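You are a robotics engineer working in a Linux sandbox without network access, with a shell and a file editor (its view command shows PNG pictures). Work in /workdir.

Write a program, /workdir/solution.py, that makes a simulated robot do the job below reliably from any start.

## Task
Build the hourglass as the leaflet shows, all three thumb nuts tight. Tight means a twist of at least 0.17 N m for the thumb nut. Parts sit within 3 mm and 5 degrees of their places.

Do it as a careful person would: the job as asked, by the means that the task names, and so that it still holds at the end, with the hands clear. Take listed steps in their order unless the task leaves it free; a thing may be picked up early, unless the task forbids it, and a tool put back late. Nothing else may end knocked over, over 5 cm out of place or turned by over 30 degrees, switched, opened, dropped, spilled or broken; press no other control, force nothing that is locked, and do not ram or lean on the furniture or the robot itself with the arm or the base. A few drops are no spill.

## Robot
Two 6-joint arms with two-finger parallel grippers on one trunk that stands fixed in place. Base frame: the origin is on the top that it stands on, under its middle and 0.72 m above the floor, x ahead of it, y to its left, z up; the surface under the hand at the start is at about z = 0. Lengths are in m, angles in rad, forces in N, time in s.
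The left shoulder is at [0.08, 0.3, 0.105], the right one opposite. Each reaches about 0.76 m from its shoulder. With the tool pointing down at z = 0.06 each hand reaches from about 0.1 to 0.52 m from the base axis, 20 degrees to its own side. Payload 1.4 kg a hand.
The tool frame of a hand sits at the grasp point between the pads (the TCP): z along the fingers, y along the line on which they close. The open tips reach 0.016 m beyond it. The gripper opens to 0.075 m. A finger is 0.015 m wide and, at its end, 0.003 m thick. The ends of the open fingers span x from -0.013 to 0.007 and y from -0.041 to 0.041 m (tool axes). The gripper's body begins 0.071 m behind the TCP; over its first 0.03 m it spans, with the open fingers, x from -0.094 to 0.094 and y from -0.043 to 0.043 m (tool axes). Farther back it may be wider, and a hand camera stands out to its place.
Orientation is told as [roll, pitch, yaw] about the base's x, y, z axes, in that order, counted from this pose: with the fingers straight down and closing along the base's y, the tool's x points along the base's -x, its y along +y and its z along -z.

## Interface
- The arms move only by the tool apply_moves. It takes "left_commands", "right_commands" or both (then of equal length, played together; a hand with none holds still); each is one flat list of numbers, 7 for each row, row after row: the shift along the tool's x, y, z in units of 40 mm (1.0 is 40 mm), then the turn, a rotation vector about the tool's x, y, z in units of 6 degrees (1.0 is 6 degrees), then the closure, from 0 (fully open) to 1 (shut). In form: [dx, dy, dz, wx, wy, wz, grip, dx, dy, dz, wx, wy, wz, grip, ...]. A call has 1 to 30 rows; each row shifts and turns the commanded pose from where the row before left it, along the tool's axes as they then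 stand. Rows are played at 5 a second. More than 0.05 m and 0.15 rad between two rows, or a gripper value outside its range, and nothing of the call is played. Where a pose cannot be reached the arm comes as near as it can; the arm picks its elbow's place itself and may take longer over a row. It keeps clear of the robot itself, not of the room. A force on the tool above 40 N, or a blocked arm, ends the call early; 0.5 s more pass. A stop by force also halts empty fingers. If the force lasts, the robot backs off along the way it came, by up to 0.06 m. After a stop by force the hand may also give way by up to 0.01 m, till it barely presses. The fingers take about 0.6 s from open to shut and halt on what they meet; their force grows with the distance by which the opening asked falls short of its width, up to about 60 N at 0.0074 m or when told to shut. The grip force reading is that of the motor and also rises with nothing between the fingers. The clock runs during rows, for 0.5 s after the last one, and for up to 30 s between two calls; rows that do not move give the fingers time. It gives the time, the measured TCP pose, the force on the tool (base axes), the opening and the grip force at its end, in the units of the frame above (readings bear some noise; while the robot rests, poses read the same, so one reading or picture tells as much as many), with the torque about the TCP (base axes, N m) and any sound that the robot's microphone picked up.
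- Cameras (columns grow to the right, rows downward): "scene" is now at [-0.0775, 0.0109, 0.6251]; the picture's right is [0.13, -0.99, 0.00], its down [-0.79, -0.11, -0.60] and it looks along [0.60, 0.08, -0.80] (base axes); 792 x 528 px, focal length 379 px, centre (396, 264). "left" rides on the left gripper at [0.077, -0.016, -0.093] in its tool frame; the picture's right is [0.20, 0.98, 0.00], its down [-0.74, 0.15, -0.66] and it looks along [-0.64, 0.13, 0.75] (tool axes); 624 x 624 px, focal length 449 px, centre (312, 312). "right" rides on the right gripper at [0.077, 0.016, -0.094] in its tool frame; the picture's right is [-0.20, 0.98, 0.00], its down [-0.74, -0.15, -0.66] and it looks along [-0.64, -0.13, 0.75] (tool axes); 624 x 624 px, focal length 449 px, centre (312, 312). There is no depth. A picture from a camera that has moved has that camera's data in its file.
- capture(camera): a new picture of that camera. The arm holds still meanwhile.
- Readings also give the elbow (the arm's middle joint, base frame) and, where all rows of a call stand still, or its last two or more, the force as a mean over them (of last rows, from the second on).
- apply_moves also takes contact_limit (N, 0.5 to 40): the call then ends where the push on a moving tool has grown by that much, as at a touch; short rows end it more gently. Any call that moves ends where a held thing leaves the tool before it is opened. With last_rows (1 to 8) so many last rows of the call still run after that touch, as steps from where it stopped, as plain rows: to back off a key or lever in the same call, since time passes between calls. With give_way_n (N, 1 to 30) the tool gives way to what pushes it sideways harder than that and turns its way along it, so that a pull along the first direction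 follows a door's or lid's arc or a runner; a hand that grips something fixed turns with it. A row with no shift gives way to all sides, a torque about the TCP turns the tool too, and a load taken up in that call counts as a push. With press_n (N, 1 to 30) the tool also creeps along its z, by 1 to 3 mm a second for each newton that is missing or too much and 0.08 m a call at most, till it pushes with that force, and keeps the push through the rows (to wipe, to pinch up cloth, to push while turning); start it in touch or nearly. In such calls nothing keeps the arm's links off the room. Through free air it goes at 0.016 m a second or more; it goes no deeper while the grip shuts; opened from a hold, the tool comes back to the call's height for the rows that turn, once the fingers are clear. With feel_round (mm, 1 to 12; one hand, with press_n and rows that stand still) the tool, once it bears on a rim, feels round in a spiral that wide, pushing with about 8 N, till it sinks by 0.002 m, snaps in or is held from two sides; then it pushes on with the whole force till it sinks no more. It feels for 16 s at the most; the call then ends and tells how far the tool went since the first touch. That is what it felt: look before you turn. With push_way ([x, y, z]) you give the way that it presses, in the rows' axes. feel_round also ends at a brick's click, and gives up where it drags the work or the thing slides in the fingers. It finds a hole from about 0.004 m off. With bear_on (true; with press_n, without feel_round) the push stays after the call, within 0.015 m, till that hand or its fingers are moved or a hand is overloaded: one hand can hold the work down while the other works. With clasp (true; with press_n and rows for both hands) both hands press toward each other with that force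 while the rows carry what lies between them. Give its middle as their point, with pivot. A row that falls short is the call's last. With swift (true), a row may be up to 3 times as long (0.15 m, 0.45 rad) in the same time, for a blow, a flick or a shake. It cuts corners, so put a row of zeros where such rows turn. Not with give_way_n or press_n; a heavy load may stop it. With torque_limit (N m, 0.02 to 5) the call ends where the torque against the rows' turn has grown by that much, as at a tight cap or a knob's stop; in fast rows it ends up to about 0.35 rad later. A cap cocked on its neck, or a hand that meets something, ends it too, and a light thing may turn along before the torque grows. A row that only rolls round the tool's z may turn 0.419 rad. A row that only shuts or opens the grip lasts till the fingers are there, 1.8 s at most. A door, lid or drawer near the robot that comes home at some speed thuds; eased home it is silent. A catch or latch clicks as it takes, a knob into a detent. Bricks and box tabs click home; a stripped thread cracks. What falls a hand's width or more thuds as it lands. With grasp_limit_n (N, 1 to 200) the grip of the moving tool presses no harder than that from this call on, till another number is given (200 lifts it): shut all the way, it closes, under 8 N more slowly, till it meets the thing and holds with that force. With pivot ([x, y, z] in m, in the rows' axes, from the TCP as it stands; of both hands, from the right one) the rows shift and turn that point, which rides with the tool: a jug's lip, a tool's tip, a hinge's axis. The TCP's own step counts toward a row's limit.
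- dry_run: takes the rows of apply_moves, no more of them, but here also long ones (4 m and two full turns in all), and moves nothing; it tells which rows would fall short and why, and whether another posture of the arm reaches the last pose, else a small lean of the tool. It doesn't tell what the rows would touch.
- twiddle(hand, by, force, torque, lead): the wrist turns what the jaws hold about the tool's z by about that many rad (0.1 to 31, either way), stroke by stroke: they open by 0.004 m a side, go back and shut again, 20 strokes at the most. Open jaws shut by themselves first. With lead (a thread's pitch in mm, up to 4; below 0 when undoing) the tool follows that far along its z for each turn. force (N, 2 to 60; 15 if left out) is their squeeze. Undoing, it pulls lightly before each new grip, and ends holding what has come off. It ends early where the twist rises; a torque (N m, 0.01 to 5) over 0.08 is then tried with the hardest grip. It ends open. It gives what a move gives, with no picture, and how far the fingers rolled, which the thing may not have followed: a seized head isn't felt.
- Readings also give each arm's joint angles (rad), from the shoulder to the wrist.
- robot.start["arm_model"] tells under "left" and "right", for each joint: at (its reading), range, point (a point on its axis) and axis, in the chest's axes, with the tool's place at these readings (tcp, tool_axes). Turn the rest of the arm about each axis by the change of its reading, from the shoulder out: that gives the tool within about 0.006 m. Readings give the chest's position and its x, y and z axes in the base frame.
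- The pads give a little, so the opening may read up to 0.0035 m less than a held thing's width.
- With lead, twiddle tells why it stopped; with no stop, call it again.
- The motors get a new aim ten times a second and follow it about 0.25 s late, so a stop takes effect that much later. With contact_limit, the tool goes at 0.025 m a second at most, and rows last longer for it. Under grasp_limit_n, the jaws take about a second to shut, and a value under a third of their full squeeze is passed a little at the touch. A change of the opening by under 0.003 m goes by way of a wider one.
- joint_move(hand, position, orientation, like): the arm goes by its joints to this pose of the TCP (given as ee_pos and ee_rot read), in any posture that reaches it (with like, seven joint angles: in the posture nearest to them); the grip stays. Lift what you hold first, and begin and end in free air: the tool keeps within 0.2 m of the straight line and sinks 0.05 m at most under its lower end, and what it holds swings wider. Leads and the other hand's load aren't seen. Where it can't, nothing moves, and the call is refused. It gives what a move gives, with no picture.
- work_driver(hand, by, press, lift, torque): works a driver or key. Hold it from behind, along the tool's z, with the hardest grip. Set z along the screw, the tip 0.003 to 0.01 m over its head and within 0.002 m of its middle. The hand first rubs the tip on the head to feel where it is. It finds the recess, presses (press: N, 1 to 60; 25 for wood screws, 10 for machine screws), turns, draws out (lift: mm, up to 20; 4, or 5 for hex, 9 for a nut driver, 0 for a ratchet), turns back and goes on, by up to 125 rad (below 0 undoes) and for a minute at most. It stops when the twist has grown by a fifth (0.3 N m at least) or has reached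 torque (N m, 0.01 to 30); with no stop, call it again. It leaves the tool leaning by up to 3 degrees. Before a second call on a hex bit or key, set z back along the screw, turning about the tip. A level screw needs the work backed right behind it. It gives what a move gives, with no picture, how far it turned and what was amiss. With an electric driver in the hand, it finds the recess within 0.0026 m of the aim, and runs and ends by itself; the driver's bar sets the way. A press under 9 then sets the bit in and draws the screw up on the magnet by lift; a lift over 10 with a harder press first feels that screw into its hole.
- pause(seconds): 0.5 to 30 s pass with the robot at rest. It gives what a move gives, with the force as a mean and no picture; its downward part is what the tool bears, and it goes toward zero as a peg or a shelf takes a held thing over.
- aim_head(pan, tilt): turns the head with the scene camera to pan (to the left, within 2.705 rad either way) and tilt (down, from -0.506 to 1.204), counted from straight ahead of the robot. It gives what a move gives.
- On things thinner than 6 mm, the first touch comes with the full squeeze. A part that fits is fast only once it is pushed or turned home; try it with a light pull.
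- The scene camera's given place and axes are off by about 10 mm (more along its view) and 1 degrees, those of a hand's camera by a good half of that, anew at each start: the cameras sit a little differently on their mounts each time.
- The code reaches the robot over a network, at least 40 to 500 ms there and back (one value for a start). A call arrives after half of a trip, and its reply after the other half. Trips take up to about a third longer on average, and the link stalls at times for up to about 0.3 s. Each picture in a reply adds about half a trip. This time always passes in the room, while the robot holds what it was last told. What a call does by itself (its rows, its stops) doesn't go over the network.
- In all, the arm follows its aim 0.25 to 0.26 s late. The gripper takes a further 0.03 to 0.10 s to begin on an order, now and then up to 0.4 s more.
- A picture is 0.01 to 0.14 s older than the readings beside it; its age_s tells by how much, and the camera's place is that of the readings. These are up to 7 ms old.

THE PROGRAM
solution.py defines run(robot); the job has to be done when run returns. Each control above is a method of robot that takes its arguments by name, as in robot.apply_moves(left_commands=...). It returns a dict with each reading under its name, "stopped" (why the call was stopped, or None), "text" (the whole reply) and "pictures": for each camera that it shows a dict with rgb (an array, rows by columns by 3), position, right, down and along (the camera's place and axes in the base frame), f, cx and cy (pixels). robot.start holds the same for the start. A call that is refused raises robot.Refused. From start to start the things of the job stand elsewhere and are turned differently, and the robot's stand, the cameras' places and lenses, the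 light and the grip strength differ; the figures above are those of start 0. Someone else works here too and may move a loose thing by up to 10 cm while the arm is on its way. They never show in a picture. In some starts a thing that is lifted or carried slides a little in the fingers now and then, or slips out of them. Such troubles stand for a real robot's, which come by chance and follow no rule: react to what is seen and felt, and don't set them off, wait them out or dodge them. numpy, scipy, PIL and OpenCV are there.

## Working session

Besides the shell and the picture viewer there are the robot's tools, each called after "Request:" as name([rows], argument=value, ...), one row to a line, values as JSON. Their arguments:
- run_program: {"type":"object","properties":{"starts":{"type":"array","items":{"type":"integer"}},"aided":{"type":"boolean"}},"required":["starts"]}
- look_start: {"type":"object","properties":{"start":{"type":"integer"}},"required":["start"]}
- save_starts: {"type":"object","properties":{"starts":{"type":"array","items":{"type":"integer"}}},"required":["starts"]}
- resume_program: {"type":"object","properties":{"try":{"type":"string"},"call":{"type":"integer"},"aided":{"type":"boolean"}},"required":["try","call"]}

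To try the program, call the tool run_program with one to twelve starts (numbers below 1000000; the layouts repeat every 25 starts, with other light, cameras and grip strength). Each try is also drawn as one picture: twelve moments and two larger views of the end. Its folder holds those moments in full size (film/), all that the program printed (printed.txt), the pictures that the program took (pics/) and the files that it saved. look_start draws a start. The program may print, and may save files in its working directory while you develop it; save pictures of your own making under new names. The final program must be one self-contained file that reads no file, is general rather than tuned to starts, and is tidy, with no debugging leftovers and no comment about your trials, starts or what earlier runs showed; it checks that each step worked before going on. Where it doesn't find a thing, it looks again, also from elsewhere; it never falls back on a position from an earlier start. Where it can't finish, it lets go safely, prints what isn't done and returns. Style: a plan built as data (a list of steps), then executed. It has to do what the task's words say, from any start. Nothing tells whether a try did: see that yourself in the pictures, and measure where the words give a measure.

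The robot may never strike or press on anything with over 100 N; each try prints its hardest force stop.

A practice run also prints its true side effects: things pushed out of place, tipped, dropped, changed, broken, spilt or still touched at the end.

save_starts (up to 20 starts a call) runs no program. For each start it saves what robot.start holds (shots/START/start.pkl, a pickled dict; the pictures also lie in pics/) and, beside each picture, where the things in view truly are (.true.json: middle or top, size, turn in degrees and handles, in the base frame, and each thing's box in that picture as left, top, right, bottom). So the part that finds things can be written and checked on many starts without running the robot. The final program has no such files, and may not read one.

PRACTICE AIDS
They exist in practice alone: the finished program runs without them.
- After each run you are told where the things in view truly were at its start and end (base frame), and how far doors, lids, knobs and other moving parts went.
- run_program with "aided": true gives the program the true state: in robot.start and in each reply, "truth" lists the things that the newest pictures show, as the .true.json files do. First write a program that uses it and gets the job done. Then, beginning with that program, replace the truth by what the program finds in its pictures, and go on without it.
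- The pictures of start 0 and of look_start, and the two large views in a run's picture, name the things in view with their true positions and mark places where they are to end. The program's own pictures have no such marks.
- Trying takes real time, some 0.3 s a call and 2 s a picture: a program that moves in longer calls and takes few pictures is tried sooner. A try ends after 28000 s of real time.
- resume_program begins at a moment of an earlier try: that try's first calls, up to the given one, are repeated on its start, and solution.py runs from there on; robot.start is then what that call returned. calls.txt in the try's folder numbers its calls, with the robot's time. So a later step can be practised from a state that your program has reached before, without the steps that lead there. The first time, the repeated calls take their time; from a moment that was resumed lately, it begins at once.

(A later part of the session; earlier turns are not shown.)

```bash
cd /workdir; ls; wc -l src/* dev/*; cat dev/build.py dev/ed.py; cat src/00_head.py src/10_geometry.py src/20_shapes.py
```

```text
build
dev
pics
runs
shots
solution.py
src
start0
tmp
     27 src/00_head.py
    142 src/10_geometry.py
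    223 src/20_shapes.py
     75 src/30_kinematics.py
    241 src/40_vision.py
    145 src/50_estimate.py
    124 src/60_arm.py
    260 src/70_world.py
    121 src/80_room.py
    183 src/82_motion.py
    196 src/85_grasp.py
    137 src/90_scout.py
    309 src/92_skills.py
     52 src/95_plan.py
      0 dev/__pycache__
      4 dev/build.py
     17 dev/draw.py
      6 dev/ed.py
     34 dev/ef.py
     35 dev/kin.py
     16 dev/lay.py
     15 dev/mont.py
     58 dev/mv.py
     37 dev/xp.py
   2457 total
import glob, sys, os, shutil
def source(): return '\n\n'.join(open(f).read().rstrip('\n')+'\n' for f in sorted(glob.glob('/workdir/src/*.py')))
def module():
    open('/workdir/build/hg.py','w').write(source()); sys.path.insert(0,'/workdir/build'); import hg; return hg
import glob
def sub(p,a,b):
    p=glob.glob('/workdir/src/'+p+'*')[0]; s=open(p).read(); assert s.count(a)==1,(p,s.count(a),a); open(p,'w').write(s.replace(a,b))
def cut(p,a,z,b):
    """replace from the start of a up to (not including) z"""
    p=glob.glob('/workdir/src/'+p+'*')[0]; s=open(p).read(); assert s.count(a)==1,(p,s.count(a),a); i=s.index(a); j=s.index(z,i+1) if z else len(s); open(p,'w').write(s[:i]+b+s[j:])
"""Builds the hourglass of the leaflet with a two-armed robot.

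The program keeps one estimate (a Kalman filter) of the errors of the arms and
cameras and of the pose of every part. Each picture refines it by fitting the
outlines of the parts' models to the edges in the picture. Grasps and paths are
chosen against that estimate, and each step is checked by sight before the next
one begins. PLAN, at the end of the file, lists the steps.

Poses are 4x4 matrices. A twist is a shift and a rotation vector, six numbers.
"""
import itertools
from dataclasses import dataclass

import cv2
import numpy as np
from scipy.spatial import ConvexHull

cv2.setNumThreads(1)

MM = 0.001
DEG = np.pi / 180
X, Y, Z = range(3)
UP = np.array([0.0, 0.0, 1.0])


class Trouble(Exception):
    """A step did not go as meant; it may be tried again."""
# ---------------------------------------------------------------- geometry

def norm(vectors):
    return np.sqrt(np.square(vectors).sum(-1))


def unit(vectors):
    return vectors / (norm(vectors)[..., None] + 1e-12)


def dot(a, b):
    return (a * b).sum(-1)


def cross(a, b):
    return a[..., [1, 2, 0]] * b[..., [2, 0, 1]] - a[..., [2, 0, 1]] * b[..., [1, 2, 0]]


def wrap(angle, period=2 * np.pi):
    return (angle + period / 2) % period - period / 2


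def turn(axis, angle):
    """Poses that turn about one coordinate axis."""
    angle = np.asarray(angle, float)
    pose = np.zeros(angle.shape + (4, 4)) + np.eye(4)
    i, j = (axis + 1) % 3, (axis + 2) % 3
    pose[..., i, i] = pose[..., j, j] = np.cos(angle)
    pose[..., j, i] = np.sin(angle)
    pose[..., i, j] = -np.sin(angle)
    return pose


def shift(x=0.0, y=0.0, z=0.0):
    """Poses that only shift."""
    pose = np.zeros(np.broadcast(x, y, z).shape + (4, 4)) + np.eye(4)
    pose[..., 0, 3], pose[..., 1, 3], pose[..., 2, 3] = x, y, z
    return pose


def inverse(pose):
    return np.linalg.inv(pose)


def carry(pose, points):
    """The points of a frame in the frame's parent."""
    return points @ np.swapaxes(pose[..., :3, :3], -1, -2) + pose[..., None, :3, 3]


def skew(vectors):
    return cross(np.eye(3), np.asarray(vectors)[..., None, :])


def rotation(vectors):
    angle = norm(vectors)[..., None, None]
    k = skew(unit(vectors))
    return np.eye(3) + np.sin(angle) * k + (1 - np.cos(angle)) * k @ k


def rotation_vector(matrix):
    axis = np.array([matrix[2, 1] - matrix[1, 2], matrix[0, 2] - matrix[2, 0],
                     matrix[1, 0] - matrix[0, 1]]) / 2
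    return unit(axis) * np.arctan2(norm(axis), (np.trace(matrix) - 1) / 2)


def nudge(pose, twists):
    """The pose shifted, and turned about its own origin, along its parent's axes."""
    twists = np.asarray(twists, float)
    moved = np.tile(pose, twists.shape[:-1] + (1, 1))
    moved[..., :3, :3] = rotation(twists[..., 3:]) @ pose[:3, :3]
    moved[..., :3, 3] += twists[..., :3]
    return moved


def twist_to(goal, pose):
    """The twist that nudges the pose onto the goal."""
    return np.r_[goal[:3, 3] - pose[:3, 3], rotation_vector(goal[:3, :3] @ pose[:3, :3].T)]


def twist_about(point):
    """Maps a twist about the base's origin to the same motion about the point."""
    matrix = np.eye(6)
    matrix[:3, 3:] = -skew(point)
    return matrix


def twist_axes(pose):
    """Maps a twist in the pose's axes to its parent's axes."""
    return np.kron(np.eye(2), pose[:3, :3])


def lean(pose):
    """The angle between the pose's z axis and the vertical."""
    return np.arccos(np.clip(pose[..., 2, 2], -1, 1))


def heading(vector):
    return np.arctan2(vector[..., 1], vector[..., 0])


def circle(count):
    angles = np.arange(count) * 2 * np.pi / count
    return np.c_[np.cos(angles), np.sin(angles), np.zeros(count)]


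COMPASS = unit(np.array([way for way in itertools.product((-1, 0, 1), repeat=3) if any(way)]))


class Solid:
    """The convex hull of some points."""

    def __init__(self, corners):
        self.corners = np.array(corners, float)
        planes = np.unique(ConvexHull(self.corners).equations.round(7), axis=0)
        self.normals, self.offsets = planes[:, :3], planes[:, 3]
        self.sides = np.vstack([self.normals, COMPASS])
        self.extents = (self.corners @ self.sides.T).max(0)
        self.centre = (self.corners.max(0) + self.corners.min(0)) / 2
        self.radius = norm(self.corners - self.centre).max()

    @classmethod
    def box(cls, xs, ys, zs):
        return cls(list(itertools.product(xs, ys, zs)))

    @classmethod
    def prism(cls, rings, at=(0, 0), sides=8):
        """Encloses a round body given by (radius, height) rings."""
        rim = circle(sides) / np.cos(np.pi / sides)
        return cls(np.vstack([rim * radius + [*at, z] for radius, z in rings]))

    def distance(self, points):
        """A lower bound of the distance to the points; negative inside."""
        return (points @ self.sides.T - self.extents).max(-1)

    def crosses(self, eye, points, margin):
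        """Which of the lines from the eye to the points pass through it."""
        height = self.normals @ eye + self.offsets - margin
        slope = (points - eye) @ self.normals.T
        where = -height / np.where(abs(slope) < 1e-9, 1e-9, slope)
        enter = np.where(slope <= -1e-9, where, 0).max(1)
        leave = np.where(slope > -1e-9, where, 1).min(1)
        return np.maximum(enter, 0) < np.minimum(leave, 1)
# ------------------------------------------------------------------ shapes
# A part's frame lies in the middle of its underside, with z along its axis.

FOOT_HEIGHT = 18 * MM
RECESS_FLOOR = 13 * MM
ROD_TOP = 184 * MM
RODS = 51 * MM * circle(3)[:, :2]
COLUMN_LEVEL, TOP_LEVEL, NUT_LEVEL = 43 * MM, 161 * MM, 173 * MM
UPPER_RING_LEVEL = 155 * MM
BOARD_HEIGHT = 8 * MM

# Colours against the table's, as (warmth, greenness, lightness): mean, spread.
TINTS = {
    "brass": ((0.95, 0.21, -0.5), (0.40, 0.08, 0.7)),
    "cork": ((0.58, 0.03, -0.25), (0.15, 0.05, 0.5)),
    "walnut": ((0.62, -0.04, -1.1), (0.22, 0.06, 0.45)),
    "black": ((0.12, 0.0, -1.7), (0.22, 0.08, 0.55)),
    "marble": ((0.01, 0.0, 0.3), (0.08, 0.04, 0.25)),
    "wood": ((0.42, 0.02, -0.05), (0.13, 0.04, 0.45)),
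    "paper": ((0.16, 0.01, 0.15), (0.08, 0.04, 0.35)),
    "leaf": ((0.25, 0.45, -0.7), (0.35, 0.2, 0.7)),
    "sand": ((0.0, 0.0, -0.55), (0.12, 0.04, 0.3)),
}


class Shape:
    """What a kind of thing looks like and how much room it takes."""

    def __init__(self, name, height, radius, tint, spacing, mass=0.0):
        self.name, self.height, self.radius = name, height, radius
        self.tint, self.spacing, self.mass = tint, spacing, mass
        self.edges = np.zeros((0, 4, 3))  # point, tangent, normals of the two faces
        self.flanks = np.zeros((0, 6))    # axis x, y, radius, z, normal's radial and z part
        self.skin = np.zeros((0, 2, 3))   # point and normal where it shows its tint
        self.balls = np.zeros((0, 4))     # centre and radius
        self.solids = []

    def lathe(self, profile, at=(0, 0), tinted=True, spacing=None):
        """Adds a round surface. The (radius, z) profile in mm runs out, up and in."""
        spacing = spacing or self.spacing
        profile = np.array(profile, float) * MM
        steps = np.diff(profile, axis=0)
        normals = unit(steps[:, ::-1] * [1, -1])
        for start, step, normal in zip(profile, steps, normals):
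            count = max(1, round(norm(step) / spacing))
            rings = start + step * (np.arange(count)[:, None] + 0.5) / count
            if normal[0] > 0.05:
                flanks = [[*at, *ring, *normal] for ring in rings]
                self.flanks = np.vstack([self.flanks, flanks])
            if tinted and normal[0] > -0.5:
                for radius, z in rings[count // 4::2]:
                    out = circle(8)
                    skin = np.stack([out * radius + [*at, z], out * normal[0] + UP * normal[1]], 1)
                    self.skin = np.vstack([self.skin, skin])
        for (radius, z), before, after in zip(profile[1:], normals, normals[1:]):
            if before[0] * after[1] - before[1] * after[0] > 0.5:
                if min(before[0], after[0]) < -0.5:
                    before = after = max(before, after, key=lambda normal: normal[0])
                self.rim(radius, z, before, after, at, spacing)
        return self

    def rim(self, radius, z, before, after, at, spacing):
        out = circle(max(10, round(2 * np.pi * radius / spacing)))
        faces = [out * normal[0] + UP * normal[1] for normal in (before, after)]
        edges = np.stack([out * radius + [*at, z], cross(UP, out), *faces], 1)
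        self.edges = np.vstack([self.edges, edges])
        return self

    def line(self, start, end, face, other_face):
        count = max(1, round(norm(end - start) / self.spacing))
        edges = [[start + (end - start) * (i + 0.5) / count, unit(end - start), face, other_face]
                 for i in range(count)]
        self.edges = np.vstack([self.edges, edges])
        return self

    def sheet(self, corner, across, along):
        """Adds a flat rectangle whose front is the side of across x along."""
        front = unit(cross(across, along))
        corners = corner + np.array([0 * across, across, across + along, along])
        for start, end in zip(corners, np.roll(corners, -1, 0)):
            self.line(start, end, front, -unit(cross(front, end - start)))
        spots = itertools.product(np.linspace(0.06, 0.94, 5), repeat=2)
        self.skin = np.array([[corner + a * across + b * along, front] for a, b in spots])
        self.solids.append(Solid(np.vstack([corners, corners - 2 * MM * front])))
        return self

    def add_balls(self, centres, radius):
        centres = np.reshape(centres, (-1, 3))
        self.balls = np.vstack([self.balls, np.c_[centres, np.full(len(centres), radius)]])
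        return self

    def pillar(self, radius, low, high, at=(0, 0)):
        """Takes up the room of an upright cylinder."""
        self.solids.append(Solid.prism([(radius, low), (radius, high)], at,
                                       16 if radius > 0.03 else 8))
        size = min(radius, (high - low) / 2)
        if size > 0.7 * radius:
            count = int((high - low) / max(radius, 5 * MM)) + 1
            heights = np.linspace(low + 0.7 * size, high - 0.7 * size, count)
            return self.add_balls([[*at, z] for z in heights], radius)
        for ring in np.arange(radius - size, 0.01, -3 * size):
            self.add_balls(circle(int(4.5 * ring / size)) * ring + [*at, low + size], size)
        return self

    def outline(self, eye):
        """Points of the outline seen from the eye, with the normals that lie across it.

        The third result marks the points that border on the background.
        """
        points, tangents, faces = self.edges[:, 0], self.edges[:, 1], self.edges[:, 2:]
        rays = unit(eye - points)
        facing = dot(faces, rays[:, None])
        across = unit(cross(rays, tangents))
        across *= np.where(dot(across, faces.sum(1)) < 0, -1, 1)[:, None]
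        shown = facing.max(1) > 0.12

        axis, (radius, z, outward, upward) = self.flanks[:, :2], self.flanks[:, 2:].T
        away = eye[:2] - axis
        cosine = (radius - upward / outward * (eye[2] - z)) / (norm(away) + 1e-9)
        grazed = np.tile(abs(cosine) < 0.97, 2)
        half = np.arccos(np.clip(cosine, -1, 1))
        angles = (heading(away) + np.array([half, -half])).reshape(2, -1, 1)
        out = np.concatenate([np.cos(angles), np.sin(angles), 0 * angles], -1)
        limbs = (out * radius[:, None] + np.c_[axis, z]).reshape(-1, 3)
        normals = (out * outward[:, None] + UP * upward[:, None]).reshape(-1, 3)
        return (np.vstack([points[shown], limbs[grazed]]),
                np.vstack([across[shown], normals[grazed]]),
                np.r_[facing.min(1)[shown] < 0, np.ones(grazed.sum(), bool)])

    def patches(self, eye):
        """Points that show the tint to the eye."""
        points, normals = self.skin[:, 0], self.skin[:, 1]
        points = points[dot(normals, unit(eye - points)) > 0.45]
        return points[::1 + len(points) // 30]


def tube(name, radius, bore, height, tint, spacing, mass):
    shape = Shape(name, height * MM, radius * MM, tint, spacing * MM, mass)
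    shape.lathe([(bore, 1), (bore, 0), (radius, 0), (radius, height), (bore, height),
                 (bore, height - 1)])
    return shape.pillar(radius * MM, 0, height * MM)


def make_foot():
    shape = Shape("marble foot", ROD_TOP, 67 * MM, "brass", 7 * MM, 0.9)
    shape.lathe([(67, 0), (67, 18), (21, 18), (21, 13)], tinted=False)
    shape.pillar(67 * MM, 0, FOOT_HEIGHT)
    for rod in RODS:
        shape.lathe([(2.5, 20), (2.5, 184), (0, 184)], rod)
        shape.pillar(2.5 * MM, FOOT_HEIGHT, ROD_TOP, rod)
    return shape


def make_top():
    shape = Shape("marble top", 12 * MM, 67 * MM, "brass", 6 * MM, 0.45)
    shape.lathe([(60, 0), (67, 0), (67, 12), (15.5, 12), (15.5, 10)], tinted=False)
    for rod in RODS:
        shape.lathe([(5.7, 12), (3.5, 12)], rod)
        shape.rim(5.7 * MM, 12 * MM, (0, 1), (0, 1), rod, 3 * MM)
    return shape.pillar(67 * MM, 0, 12 * MM)


def make_bulb():
    half = [(12, 10), (18, 13), (22.5, 17), (25.8, 22), (27.5, 27), (27.8, 32), (27, 38),
            (25, 44), (21.7, 51), (17, 58), (11.5, 65), (6, 71), (3, 76)]
    shape = Shape("glass bulb", 152 * MM, 27.5 * MM, "sand", 5 * MM, 0.15)
    shape.lathe([(0, 0), (12, 0), (12, 10)], tinted=False)
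    shape.lathe(half[:8]).lathe(half[7:], tinted=False)
    shape.lathe([(radius, 152 - z) for radius, z in half[::-1]] + [(12, 152), (0, 152)],
                tinted=False)
    for flip, base in ((1, 0), (-1, shape.height)):
        shape.solids.append(Solid.prism([(r * MM, base + flip * z * MM) for r, z in half[::3]]))
        for radius, z in ((12, 7), (27.5, 33), (20, 47), (10, 63)):
            shape.add_balls([0, 0, base + flip * z * MM], radius * MM)
    return shape


def make_nut():
    shape = Shape("thumb nut", 18 * MM, 12.2 * MM, "black", 2.5 * MM, 0.01)
    shape.lathe([(4, 0), (12.2, 0), (12.2, 11.5), (10.5, 14), (7.5, 16.3), (4, 17.6), (0, 18)])
    return shape.pillar(12.2 * MM, 0, 18 * MM)


def make_leaflet():
    """It faces along its y axis; its frame lies under the middle of its lower edge."""
    across, along = np.array([-0.42, 0, 0]), np.array([0, -0.153, 0.263])
    shape = Shape("leaflet", 0.265, 0.21, "paper", 20 * MM).sheet(-across / 2, across, along)
    behind = -10 * MM * unit(cross(across, along))
    spots = itertools.product(np.linspace(-0.48, 0.48, 21), np.linspace(0.03, 0.97, 14))
    return shape.add_balls([a * across + b * along + behind for a, b in spots], 12 * MM)


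def make_board():
    shape = Shape("parts board", BOARD_HEIGHT, 0.11, "wood", 10 * MM)
    return shape.sheet(np.array([-0.09, -0.07, BOARD_HEIGHT]), np.array([0.18, 0, 0]),
                       np.array([0, 0.14, 0]))


def make_plant():
    shape = Shape("plant", 0.21, 0.07, "black", 8 * MM)
    shape.lathe([(20, 0), (36, 0), (36, 45), (33, 45)])
    return shape.add_balls([0, 0, 0.03], 0.042).add_balls([[0, 0, 0.1], [0, 0, 0.15]], 0.07)


def make_fingertips():
    """The edges that a hand's camera sees of its own open fingers, in the tool's frame."""
    shape = Shape("fingertips", 16 * MM, 40 * MM, "black", 1.2 * MM)
    front = unit(np.array([1.0, 0, -1]))
    for side in (1, -1):
        for ends in (((4.5, 37.5, 14.55), (-4.5, 37.5, 14.25)),
                     ((-10.7, 37.5, 8), (-19.9, 37.5, -3)), ((6.6, 40.2, 13), (6.6, 43.3, -4))):
            shape.line(*np.array(ends) * [MM, side * MM, MM], front, front)
    return shape


FOOT, TOP, BULB, NUT = make_foot(), make_top(), make_bulb(), make_nut()
CORK = tube("cork ring", 20, 13, 12, "cork", 4, 0.003)
COLLAR = tube("brass collar", 9.8, 3.3, 25, "brass", 2.5, 0.06)
COLUMN = tube("walnut column", 8, 3.3, 118, "walnut", 4, 0.015)
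LEAFLET, BOARD, PLANT = make_leaflet(), make_board(), make_plant()
OPEN_FINGERS = make_fingertips()
DISC = Shape("marble disc", 15 * MM, 67 * MM, "marble", 9 * MM).lathe(
    [(67, 14), (67, 15), (19, 15), (19, 14)])wc: dev/__pycache__: Is a directory
```

```bash
cd /workdir; cat src/30_kinematics.py src/40_vision.py
```

```text
# -------------------------------------------------------------- kinematics
# Joints: base turn, shoulder, elbow, wrist pitch, wrist yaw, roll.

SHOULDER, UPPER_ARM, FOREARM, BEND = (0.02, 0.0, 0.105), 0.264, 0.2522, 0.2402
WRIST, HAND, CRANK = 0.074, 0.166, 0.044
CHAIN = [(shift(), Z), (shift(*SHOULDER), Y), (shift(z=UPPER_ARM) @ turn(Y, -BEND), Y),
         (shift(z=FOREARM) @ turn(Y, BEND), Y), (shift(z=WRIST), X), (shift(), Z)]
TOOL = len(CHAIN)
LOWEST = np.array([-2.55, -1.536, 0.035, -1.536, -1.536, -2.059])
HIGHEST = np.array([2.55, 2.059, 3.054, 1.536, 1.536, 2.059])
POINT_DOWN = turn(Y, np.pi)
FULL_GAP = 75 * MM
PAD = np.array([0.5 * MM, 0, 9 * MM])   # the spot of the fingertips that bears on a part


def link_frames(base, joints):
    """The frames of the six links and of the tool."""
    frame, frames = shift(*base), []
    for i, (offset, axis) in enumerate(CHAIN):
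        frame = frame @ offset @ turn(axis, joints[..., i])
        frames.append(frame)
    return np.stack(frames + [frame @ shift(CRANK, 0, HAND)], -3)


def joint_twists(base, joints):
    """One column for each joint: its motion as a twist about the base's origin."""
    frames = link_frames(base, joints)
    axes = np.array([frames[i, :3, axis] for i, (_, axis) in enumerate(CHAIN)])
    return np.vstack([cross(frames[:TOOL, :3, 3], axes).T, axes.T])


def solve_joints(base, tools):
    """The joints for tool poses, and their room to the nearest limit (below 0: no way)."""
    wrist = (tools @ shift(-CRANK, 0, -HAND))[..., :3, 3] - base
    azimuth = heading(wrist)
    along = (turn(Z, -azimuth) @ tools)[..., :3, 2]
    pitch = np.arctan2(along[..., 0], along[..., 2]) % (2 * np.pi)
    yaw = -np.arcsin(np.clip(along[..., 1], -1, 1))
    out = norm(wrist[..., :2]) - SHOULDER[0] - WRIST * np.sin(pitch)
    up = wrist[..., 2] - SHOULDER[2] - WRIST * np.cos(pitch)
    cosine = (out ** 2 + up ** 2 - UPPER_ARM ** 2 - FOREARM ** 2) / (2 * UPPER_ARM * FOREARM)
    fold = np.arccos(np.clip(cosine, -1, 1))
    shoulder = np.arctan2(out, up) - np.arctan2(FOREARM * np.sin(fold),
                                                UPPER_ARM + FOREARM * np.cos(fold))
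    rest = turn(X, -yaw) @ turn(Y, -pitch) @ turn(Z, -azimuth) @ tools
    joints = np.stack([azimuth, shoulder, fold + BEND, pitch - shoulder - fold - BEND, yaw,
                       heading(rest[..., :3, 0])], -1)
    return joints, np.minimum(joint_room(joints), 5 * (0.995 - cosine))


def joint_room(joints):
    return np.minimum(joints - LOWEST, HIGHEST - joints).min(-1)


def hand_axes(azimuth, tilt):
    """Fingers leaning toward the azimuth; the camera is below for a positive tilt."""
    return turn(Z, azimuth) @ turn(Y, -np.asarray(tilt)) @ POINT_DOWN


def finger(sections, side):
    """A stretch of a finger from (z, least x, thickness) sections in mm."""
    return Solid([[x * MM, side * y * MM, z * MM] for z, least, thickness in sections
                  for x in (least, 7) for y in (0, thickness)])


FINGERTIPS = {side: finger([(16, -7, 3), (-12, -28, 7)], side) for side in (1, -1)}
FINGER_ROOTS = {side: finger([(-12, -28, 7), (-56, -90, 25), (-70, -94, 25)], side)
                for side in (1, -1)}
PALM = Solid.box((-0.094, 0.008), (-0.043, 0.043), (-0.1, -0.07))
MOTOR = Solid.prism([(0.03, -0.2), (0.03, -0.1)], (-CRANK, 0))
LINKS = [(1, Solid.box((-0.035, 0.035), (-0.045, 0.045), (-0.03, UPPER_ARM + 0.03))),
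         (2, Solid.box((-0.075, 0.03), (-0.035, 0.035), (-0.02, FOREARM + 0.02))),
         (3, Solid.box((-0.095, 0.03), (-0.033, 0.033), (-0.03, WRIST + 0.033)))]
CAMERA_STALK = Solid([[x + dx, y, z + dz] for x, z in ((-0.015, -0.125), (0.085, -0.112))
                      for y in (-0.014, 0.014) for dx, dz in ((0, -0.007), (0, 0.007))])
# ------------------------------------------------------------------ vision
# In this section poses and twists are in the camera's frame.

TILE = 0.08
SCATTER = np.random.default_rng(0).standard_normal((2400, 6)).clip(-2.8, 2.8)
SCATTER[0] = 0
OPPONENTS = np.float32([[1, 0, -1], [-0.5, 1, -0.5], [1 / 3, 1 / 3, 1 / 3]])
EDGE_CHANNELS = np.float32([[0.7], [1.5], [1.0]]) * OPPONENTS


def blur(image, sigma):
    return cv2.GaussianBlur(image, (0, 0), sigma)


class Picture:
    """A picture, with maps of where it has edges and where it has a tint."""

    def __init__(self, shot):
        self.rgb = blur(shot["rgb"].astype(np.float32), 0.7)
        self.size = np.array(self.rgb.shape[1::-1])
        self.focal = shot["f"]
        self.centre = np.array([shot["cx"], shot["cy"]]) - 0.5
        self.tone = cv2.transform(np.log(self.rgb + 8), OPPONENTS)
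        self.table_tone = np.zeros(3)
        self.maps = {}

    def project(self, points):
        return self.centre + self.focal * points[..., :2] / np.maximum(points[..., 2:], 0.01)

    def shows(self, points, border=4):
        pixels = self.project(points)
        inside = (pixels > border) & (pixels < self.size - 1 - border)
        return inside.all(-1) & (points[..., 2] > 0.03)

    def grain(self, level):
        """Edge directions, as doubled angles so that a jumble averages to nothing."""
        if ("grain", level) not in self.maps:
            if level == 1:
                channels = cv2.transform(np.log(self.rgb + 25), EDGE_CHANNELS)
                dx, dy = (cv2.Sobel(channels, -1, i, 1 - i, scale=1 / 8) for i in (1, 0))
                xx, yy, xy = (cv2.transform(a * b, np.ones((1, 3)))
                              for a, b in ((dx, dx), (dy, dy), (dx, dy)))
                field = np.dstack([xx - yy, 2 * xy]) / (xx + yy + 0.022 ** 2)[..., None]
                field = blur(field, 0.7)
            else:
                field = blur(self.grain(1), 0.8 * level) * np.float32(0.55 + 0.4 * level)
            self.maps["grain", level] = field
        return self.maps["grain", level]

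    def tint(self, name):
        if name not in self.maps:
            mean, spread = TINTS[name]
            off = (self.tone - np.float32(self.table_tone + mean)) / np.float32(spread)
            self.maps[name] = np.exp(-0.5 * cv2.transform(off * off, np.ones((1, 3))))
        return self.maps[name]

    def lookup(self, image, x, y, z):
        """A map's values where these points appear."""
        scale, centre = np.float32(self.focal) / np.maximum(z, 0.01), np.float32(self.centre)
        return cv2.remap(image, x * scale + centre[0], y * scale + centre[1], cv2.INTER_NEAREST)

    def nearest_edges(self, pixels, normals, reach):
        """How far along each normal the best edge lies, and how strong it is."""
        steps = np.arange(-reach - 1.5, reach + 1.51, 0.5)
        spots = (pixels[:, None] + steps[:, None] * normals[:, None]).astype(np.float32)
        colours = cv2.remap(self.rgb, spots[..., 0], spots[..., 1], cv2.INTER_LINEAR,
                            borderMode=cv2.BORDER_REPLICATE) @ EDGE_CHANNELS.T
        slope = norm(colours[:, 3:] - colours[:, :-3]) / 1.5
        before, peak, after = slope[:, :-2], slope[:, 1:-1], slope[:, 2:]
        where = steps[2:-3] + 0.25
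        strength = np.minimum(peak / (colours[:, 2:-3, 2] + 25) / 0.08, 1)
        strength = strength * ((peak > before) & (peak >= after) & (strength > 0.15))
        best = (np.arange(len(pixels)),
                (strength * np.exp(-0.8 * (where / reach) ** 2)).argmax(1))
        bend = np.minimum(before[best] - 2 * peak[best] + after[best], -1e-6)
        between = np.clip(0.25 * (before[best] - after[best]) / bend, -0.25, 0.25)
        return where[best[1]] + between, strength[best]


@dataclass
class Sighting:
    """A shape fitted to a picture."""
    pose: np.ndarray
    shown: float = 0.0        # share of the outline that the camera could see
    support: float = 0.0      # share of that which lies on edges
    tint: float = 0.0         # how well the colour fits
    information: np.ndarray = None
    pull: np.ndarray = None

    def convincing(self, shape, strictly=False):
        least_tint = -1 if shape in (FOOT, TOP, BULB) else 0.1
        return (self.shown > (0.45 if strictly else 0.25) and self.tint > least_tint
                and self.support > (0.55 if strictly else 0.5))

    def softened(self, sigmas):
        """Its pose, information and pull, allowing for errors that the picture can't show."""
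        soften = np.linalg.inv(np.eye(6) + self.information * sigmas ** 2)
        return self.pose, soften @ self.information, soften @ self.pull

    def surprise(self, pose, covariance):
        """The squared number of deviations by which it differs from the expected pose."""
        values, vectors = np.linalg.eigh(self.information)
        root = (vectors * np.sqrt(np.maximum(values, 0))).T
        misfit = root @ twist_to(self.pose, pose)
        return misfit @ np.linalg.solve(np.eye(6) + root @ covariance @ root.T, misfit)


class Matcher:
    """Fits one shape to one picture, leaving out what the screens hide."""

    def __init__(self, picture, shape, screens=()):
        self.picture, self.shape, self.screens = picture, shape, screens

    def visible(self, points):
        shown = self.picture.shows(points)
        if not shown.any():
            return shown
        rays = unit(points)
        middle = unit(rays[shown].mean(0))
        cone = np.arccos(min(1, (rays[shown] @ middle).min()))
        for solid, into, centre, margin in self.screens:
            width = np.arcsin(min(1, (solid.radius + margin) / norm(centre)))
            if width > 1.5 or np.arccos(min(1, unit(centre) @ middle)) < cone + width:
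                ends = carry(into, points - (2.5 * MM + 1.5 * margin) * rays)
                shown &= ~solid.crosses(into[:3, 3], ends, margin)
        return shown

    def outline(self, pose):
        """The visible outline: points, normals across it, border marks, visible share."""
        points, across, border = self.shape.outline(inverse(pose)[:3, 3])
        points, across = carry(pose, points), across @ pose[:3, :3].T
        shown = self.visible(points)
        return points[shown], across[shown], border[shown], shown.sum() / max(len(shown), 1)

    def sensitivity(self, pose, points, across):
        """Pixels that each outline point moves along its normal for a twist."""
        scale = self.picture.focal / (points[:, 2] * norm(across[:, :2]))
        return scale[:, None] * np.c_[across, cross(points - pose[:3, 3], across)]

    def agreement(self, pose, moves, level):
        """For each move of the shape, how well the edges and how well the colours agree."""
        points, across, border, _ = self.outline(pose)
        if len(points) < 6:
            return np.zeros((2, len(moves)))
        rows = np.float32(moves[:, :3]).transpose(1, 0, 2).reshape(-1, 4)

        def read(image, spots):
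            moved = rows @ np.float32([*spots.T, np.ones(len(spots))])
            return self.picture.lookup(image, *moved.reshape(3, len(moves), -1))

        some = slice(None, None, 1 + len(points) // 70)
        doubled = 2 * heading(across[some])
        directions = np.float32([np.cos(doubled), np.sin(doubled)]).T.ravel()
        grain = read(self.picture.grain(level), points[some]).reshape(len(moves), -1)
        edges = grain @ directions / len(doubled)

        patches = carry(pose, self.shape.patches(inverse(pose)[:3, 3]))
        patches = patches[self.visible(patches)]
        if len(patches) < 3 or not border.any():
            return edges, np.zeros(len(moves))
        tint = self.picture.tint(self.shape.tint)
        halo = (points + across * 4 * points[:, 2:] / self.picture.focal)[border]
        return edges, (read(tint, patches).mean(1)
                       - 0.5 * read(tint, halo[::1 + len(halo) // 20]).mean(1))

    def search(self, pose, covariance):
        """The twist, of those that the covariance allows, that agrees best; coarse to fine."""
        points, across, _, _ = self.outline(pose)
        values, vectors = np.linalg.eigh(covariance)
        root = vectors * np.sqrt(np.maximum(values, 0))
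        _, spread, axes = np.linalg.svd(self.sensitivity(pose, points, across) @ root,
                                        full_matrices=False)
        spread, root = spread / np.sqrt(len(points)) + 1e-9, root @ axes.T
        if spread[0] < 0.7:
            return np.zeros(6)
        level = next((n for n in (1, 2, 4) if np.maximum(1, 3 * spread / n).prod() < 2400), 8)
        count = int(np.clip(4 * np.maximum(1, 3 * spread / level).prod(), 200, 2400))
        tries = 1.2 * SCATTER[:count] * (spread > 0.4)
        for level in (n for n in (8, 4, 2, 1, 1) if n <= level):
            edges, tint = self.agreement(pose, nudge(pose, tries @ root.T) @ inverse(pose), level)
            order = np.argsort(0.008 * dot(tries, tries) - edges - 0.5 * tint)
            kept = tries[order[:1]]
            for other in tries[order[1:60]]:
                if len(kept) < 8 and norm((kept - other) * spread).min() > level:
                    kept = np.vstack([kept, other])
            jitter = SCATTER[:600 // len(kept)] * np.minimum(0.7, 0.6 * level / spread)
            tries = (kept[:, None] + jitter * (spread > 0.4)).reshape(-1, 6)
        return root @ kept[0]

    def fit(self, pose, covariance):
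        """Finds the shape near the pose."""
        if len(self.outline(pose)[0]) < 8:
            return Sighting(pose)
        twist, swell = self.search(pose, covariance), 0.0
        for reach in (3, 2.5, 2, 1.5, 1.5):
            fitted = nudge(pose, twist)
            points, across, border, shown = self.outline(fitted)
            if len(points) < 8:
                return Sighting(pose)
            normals = unit(across[:, :2])
            pixels = self.picture.project(points) + swell * border[:, None] * normals
            offsets, strength = self.picture.nearest_edges(pixels, normals, reach)
            spacing = self.shape.spacing * self.picture.focal / points[:, 2]
            weights = (strength * np.minimum(1, spacing / 4) / 0.6 ** 2
                       / (1 + (offsets / (0.4 * reach)) ** 2) ** 2)
            weights *= min(1, 130 / (weights.sum() + 1e-9))
            # Blur makes outlines look a little fatter or thinner: one more unknown.
            rows = np.c_[self.sensitivity(fitted, points, across), border]
            normal, pull = rows.T @ (weights[:, None] * rows), rows.T @ (weights * offsets)
            stiffness, swelling = normal[6, 6] + 0.25 ** -2, pull[6] - swell * 0.25 ** -2
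            information = normal[:6, :6] - np.outer(normal[6, :6], normal[6, :6]) / stiffness
            pull = pull[:6] - normal[6, :6] * swelling / stiffness
            step = np.linalg.solve(np.eye(6) + covariance @ information, covariance @ pull - twist)
            twist, swell = twist + step, swell + (swelling - normal[6, :6] @ step) / stiffness
        edges, tint = self.agreement(fitted, np.eye(4)[None], 1)
        close = np.minimum(1, 2.5 * strength) * (abs(offsets) < 0.9)
        return Sighting(fitted, shown, (close.mean() + edges[0]) / 2, tint[0], information, pull)

    def scan(self, table, rests, tiles, size, level):
        """Slides resting poses over tiles of the table; gives (score, pose, rest), best first."""
        found = []
        tint = self.picture.tint(self.shape.tint)
        reach = size / 2 + self.shape.radius
        block = np.array(list(itertools.product((-reach, reach), (-reach, reach), (0, 0.05))))
        for tile in tiles:
            corners = carry(table, block + [*tile, 0])
            pixels = self.picture.project(corners).clip(0, self.picture.size).astype(int)
            (left, top), (right, bottom) = pixels.min(0), pixels.max(0)
            if size >= TILE and (tint[top:bottom, left:right] > 0.4).sum() < 12:
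                continue
            count = int(size * self.picture.focal / max(corners[:, 2].mean(), 0.2) / level) + 2
            grid = np.array(list(itertools.product(np.linspace(-size, size, count) / 2, repeat=2)))
            moves = shift(*table[:3, :2] @ grid.T)
            for rest in rests:
                pose = table @ shift(*tile) @ rest.pose
                scores = sum(self.agreement(pose, moves, level))
                for _ in range(2):
                    best = scores.argmax()
                    found.append((scores[best], moves[best] @ pose, rest))
                    scores[norm(grid - grid[best]) < 0.02] = -1
        return sorted(found, key=lambda entry: -entry[0])
```

```bash
cd /workdir; cat src/50_estimate.py src/60_arm.py
```

```text
# ---------------------------------------------------------------- estimate

class Estimate:
    """The joint covariance of small errors in all that is estimated."""

    def __init__(self):
        self.covariance = np.zeros((0, 0))
        self.members = []

    def enrol(self, member, sigmas):
        slot = slice(len(self.covariance), len(self.covariance) + len(sigmas))
        self.covariance = np.pad(self.covariance, (0, len(sigmas)))
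        self.members.append(member)
        self.loosen(slot, sigmas)
        return slot

    def loosen(self, slot, sigmas, keep=1.0):
        """Adds doubt (deviations, or a matrix of them) after scaling what there was by keep."""
        root = np.diag(sigmas) if np.ndim(sigmas) == 1 else sigmas
        keep = np.broadcast_to(keep, len(root))
        self.covariance[slot] *= keep[:, None]
        self.covariance[:, slot] *= keep
        self.covariance[slot, slot] += root @ root.T

    def replace(self, slot, rows):
        """Some errors become a linear function of all the present ones."""
        self.covariance[slot] = rows @ self.covariance
        self.covariance[:, slot] = self.covariance @ rows.T

    def fuse(self, misfit, information, pull=0.0):
        """Takes in a measurement; misfit() gives its Jacobian and residual."""
        total = np.zeros(len(self.covariance))
        for _ in range(3):
            rows, residual = misfit()
            linked = self.covariance @ rows.T
            gain = linked @ np.linalg.inv(np.eye(len(rows)) + information @ rows @ linked)
            step = gain @ (information @ (residual + rows @ total) + pull) - total
            total += step
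            for member in self.members:
                member.correct(step[member.slot])
            if abs(step).max() < 0.004:
                break
        self.covariance -= gain @ information @ linked.T
        self.covariance = (self.covariance + self.covariance.T) / 2


class Posed:
    """Anything with a pose in the base frame."""

    def pose_in(self, other):
        return inverse(other.pose) @ self.pose


class Anchor(Posed):
    """A frame whose pose is taken as exact."""

    def __init__(self, estimate):
        self.estimate, self.pose = estimate, np.eye(4)

    def jacobian(self):
        return np.zeros((6, len(self.estimate.covariance)))


class Frame(Posed):
    """A frame with an uncertain pose on its parent."""

    def __init__(self, parent, local, sigmas):
        self.estimate, self.parent, self.local = parent.estimate, parent, local
        self.slot = self.estimate.enrol(self, sigmas)

    @property
    def pose(self):
        return self.parent.pose @ self.local

    def correct(self, step):
        if self.local is not None:
            self.local = nudge(self.local, step)

    def jacobian(self):
        """Its motion, as a twist about the base's origin, for each error."""
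        rows = self.parent.jacobian()
        rows[:, self.slot] += twist_about(-self.pose[:3, 3]) @ twist_axes(self.parent.pose)
        return rows

    def jacobian_in(self, other):
        """Its motion about its own origin as another frame sees it."""
        return (twist_axes(other.pose).T @ twist_about(self.pose[:3, 3])
                @ (self.jacobian() - other.jacobian()))

    def covariance_in(self, other):
        rows = self.jacobian_in(other)
        return rows @ self.estimate.covariance @ rows.T

    def attach(self, parent):
        """From now on it moves with this parent."""
        self.estimate.replace(self.slot, self.jacobian_in(parent))
        self.parent, self.local = parent, self.pose_in(parent)

    def put(self, parent, local, sigmas):
        """Starts afresh from this pose."""
        self.parent, self.local = parent, local
        self.estimate.loosen(self.slot, sigmas, keep=0.0)

    def loosen(self, sigmas):
        self.estimate.loosen(self.slot, sigmas)

    def measure(self, other, pose, information, pull=0.0):
        """Takes in that it has this pose in the other frame."""
        self.estimate.fuse(lambda: (self.jacobian_in(other), twist_to(pose, self.pose_in(other))),
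                           information, pull)


def doubt(across=0.0, up=0.0, tilt=0.0, spin=0.0):
    """Standard deviations of a twist, from mm and degrees."""
    return np.array([across * MM, across * MM, up * MM, tilt * DEG, tilt * DEG, spin * DEG])


class Thing(Frame):
    """A part or a piece of the surroundings; its local pose is None until it is found."""

    def __init__(self, base, shape):
        super().__init__(base, None, np.zeros(6))
        self.shape = shape
        self.misses = 0       # pictures in a row that should have shown it and did not
        self.sightings = 0
        self.seen_at = -1     # the number of the last picture that showed it
        self.seen_near = False
        self.fitted = False   # whether it is in its place in the hourglass

    @property
    def found(self):
        return self.local is not None

    @property
    def middle(self):
        return (self.pose @ shift(z=self.shape.height / 2))[:3, 3]

    def leeway(self):
        """How it may stir unseen, as a matrix of deviations in its parent's axes."""
        if isinstance(self.parent, Arm):
            in_the_pads = np.array([1.5 * MM, 0.3 * MM, 1.5 * MM, 0.7 * DEG, 2 * DEG, 0.7 * DEG])
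            return twist_about(self.local[:3, 3] - PAD) * in_the_pads
        if isinstance(self.parent, Thing):
            return np.diag(doubt(0.7, 1.0, 0.7, 0.5))
        return np.diag(doubt(1.5, 0.02, 0.02, 1.0))
# -------------------------------------------------------------------- arms

CAMERA_AXES = np.array([[0.203, 0.9792, 0], [-0.7384, 0.1531, -0.6567], [-0.6431, 0.1332, 0.7541]])
CAMERA_PLACES = {"left": (0.0773, -0.0161, -0.094), "right": (0.0775, 0.016, -0.0925)}
CAMERA_BODY = Solid.box((-0.016, 0.016), (-0.016, 0.016), (-0.026, 0.002))
LINK_MASSES = [(1, 1.3, (0, 0, UPPER_ARM / 2)), (2, 1.0, (0, 0, FOREARM / 2)),
               (3, 0.45, (0, 0, WRIST / 2)), (5, 0.9, (0.008, 0, 0.06))]
OFFSET_DOUBT = np.array([1.5, 1.8, 2.0, 2.2, 2.0, 2.5]) * DEG
SLACK_DOUBT = np.array([0.1, 0.12, 0.15, 0.2, 0.15, 0.2]) * DEG
FLEX = np.array([0, 0.05, 0.2, 0.3, 0.2, 0]) * DEG    # per N m
FLEX_DOUBT = np.array([0, 0.08, 0.25, 0.5, 0.4, 0.4]) * DEG


def orthonormal(matrix):
    left, _, right = np.linalg.svd(matrix)
    return left @ right


def camera_pose(position, axes):
    pose = shift(*position)
    pose[:3, :3] = orthonormal(np.array(axes, float).T)
    return pose


class Arm(Posed):
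    """An arm: what its motors read, where it truly is, and what it was last told.

    A true joint angle is the motor's plus a fixed offset, a slack that changes
    with the posture, and a flex that grows with the weight on the joint.
    """

    def __init__(self, estimate, side, reading):
        self.estimate, self.side = estimate, side
        self.sign = 1 if side == "left" else -1
        self.base = np.array([0.06, 0.3 * self.sign, 0.0])
        self.errors = np.array([np.zeros(6), np.zeros(6), FLEX])
        self.slot = estimate.enrol(self, np.r_[OFFSET_DOUBT, SLACK_DOUBT, FLEX_DOUBT])
        mirror = np.array([[1, self.sign, 1]])
        self.mount = camera_pose(CAMERA_PLACES[side], CAMERA_AXES * mirror * [[self.sign], [1], [1]])
        self.camera = Frame(self, self.mount, doubt(5.5, 5.5, 0.45, 0.45))
        self.tips = Frame(self, np.eye(4), np.zeros(6))
        self.knows_tips = False
        self.held = self.motors = None
        self.read(reading)

    def tool_at(self, joints):
        return link_frames(self.base, joints)[..., TOOL, :, :]

    def solve(self, tools):
        return solve_joints(self.base, tools)

    def read(self, reading):
        roll, pitch, yaw = reading[self.side + "_ee_rot"]
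        self.gap = reading[self.side + "_finger_gap"]
        self.note(shift(*reading[self.side + "_ee_pos"])
                  @ turn(Z, yaw) @ turn(Y, pitch) @ turn(X, roll) @ POINT_DOWN)

    def note(self, tool):
        """Takes in the tool's pose as the motors tell it."""
        motors = self.solve(tool)[0]
        if self.motors is not None:
            keep = np.exp(-norm(motors - self.motors) / 0.8 - 0.002)
            self.estimate.loosen(slice(self.slot.start + 6, self.slot.start + 12),
                                 SLACK_DOUBT * np.sqrt(1 - keep ** 2), keep)
            self.errors[1] *= keep
        self.motors = motors
        self.torques = self.weight_torques(motors) + self.load_torques(motors)
        self.correct(np.zeros(18))

    def torques_of(self, joints, masses):
        frames, twists = link_frames(self.base, joints), joint_twists(self.base, joints)
        torques = np.zeros(6)
        for link, mass, centre in masses:
            point = (frames[link] @ shift(*centre))[:3, 3]
            torques[:link + 1] -= 9.81 * mass * (twist_about(point) @ twists)[2, :link + 1]
        return torques

    def weight_torques(self, joints):
        return self.torques_of(joints, LINK_MASSES)

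    def load_torques(self, joints):
        if self.held is None:
            return np.zeros(6)
        centre = (self.held.local @ shift(z=min(self.held.shape.height / 2, 0.05)))[:3, 3]
        return self.torques_of(joints, [(TOOL, self.held.shape.mass, centre)])

    def motors_for(self, joints):
        """The motor angles that give these true joint angles."""
        offset, slack, flex = self.errors
        return joints - offset - slack - flex * (self.weight_torques(joints)
                                                 + self.load_torques(joints))

    def correct(self, step):
        self.errors += step.reshape(3, 6)
        offset, slack, flex = self.errors
        self.joints = self.motors + offset + slack + flex * self.torques
        self.frames = link_frames(self.base, self.joints)
        self.pose = self.frames[TOOL]
        self.twists = joint_twists(self.base, self.joints)

    def jacobian(self):
        rows = np.zeros((6, len(self.estimate.covariance)))
        rows[:, self.slot] = np.c_[self.twists, self.twists, self.twists * self.torques]
        return rows

    def body(self, gap):
        """Its solids as (name, link, pose on the link, solid)."""
        parts = [("link", link, np.eye(4), solid) for link, solid in LINKS]
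        parts += [("palm", TOOL, np.eye(4), solid) for solid in (PALM, MOTOR)]
        parts.append(("camera", TOOL, self.camera.local, CAMERA_BODY))
        parts.append(("camera", TOOL, shift(0, self.mount[1, 3] / 2, 0), CAMERA_STALK))
        for side in (1, -1):
            aside = shift(y=side * gap / 2)
            parts += [("tip", TOOL, aside, FINGERTIPS[side]),
                      ("finger", TOOL, aside, FINGER_ROOTS[side])]
        return parts

    def balls(self):
        """Roughly the room that it takes, for the other arm."""
        knots = np.vstack([self.base, self.frames[[1, 2, 3, 5], :3, 3],
                           carry(self.pose, np.array([[-CRANK, 0, -0.07], [0, 0, -0.03]]))])
        centres = np.vstack([np.linspace(a, b, 6) for a, b in zip(knots, knots[1:])]
                            + [self.camera.pose[:3, 3]])
        return np.c_[centres, np.full(len(centres), 0.07)]
```

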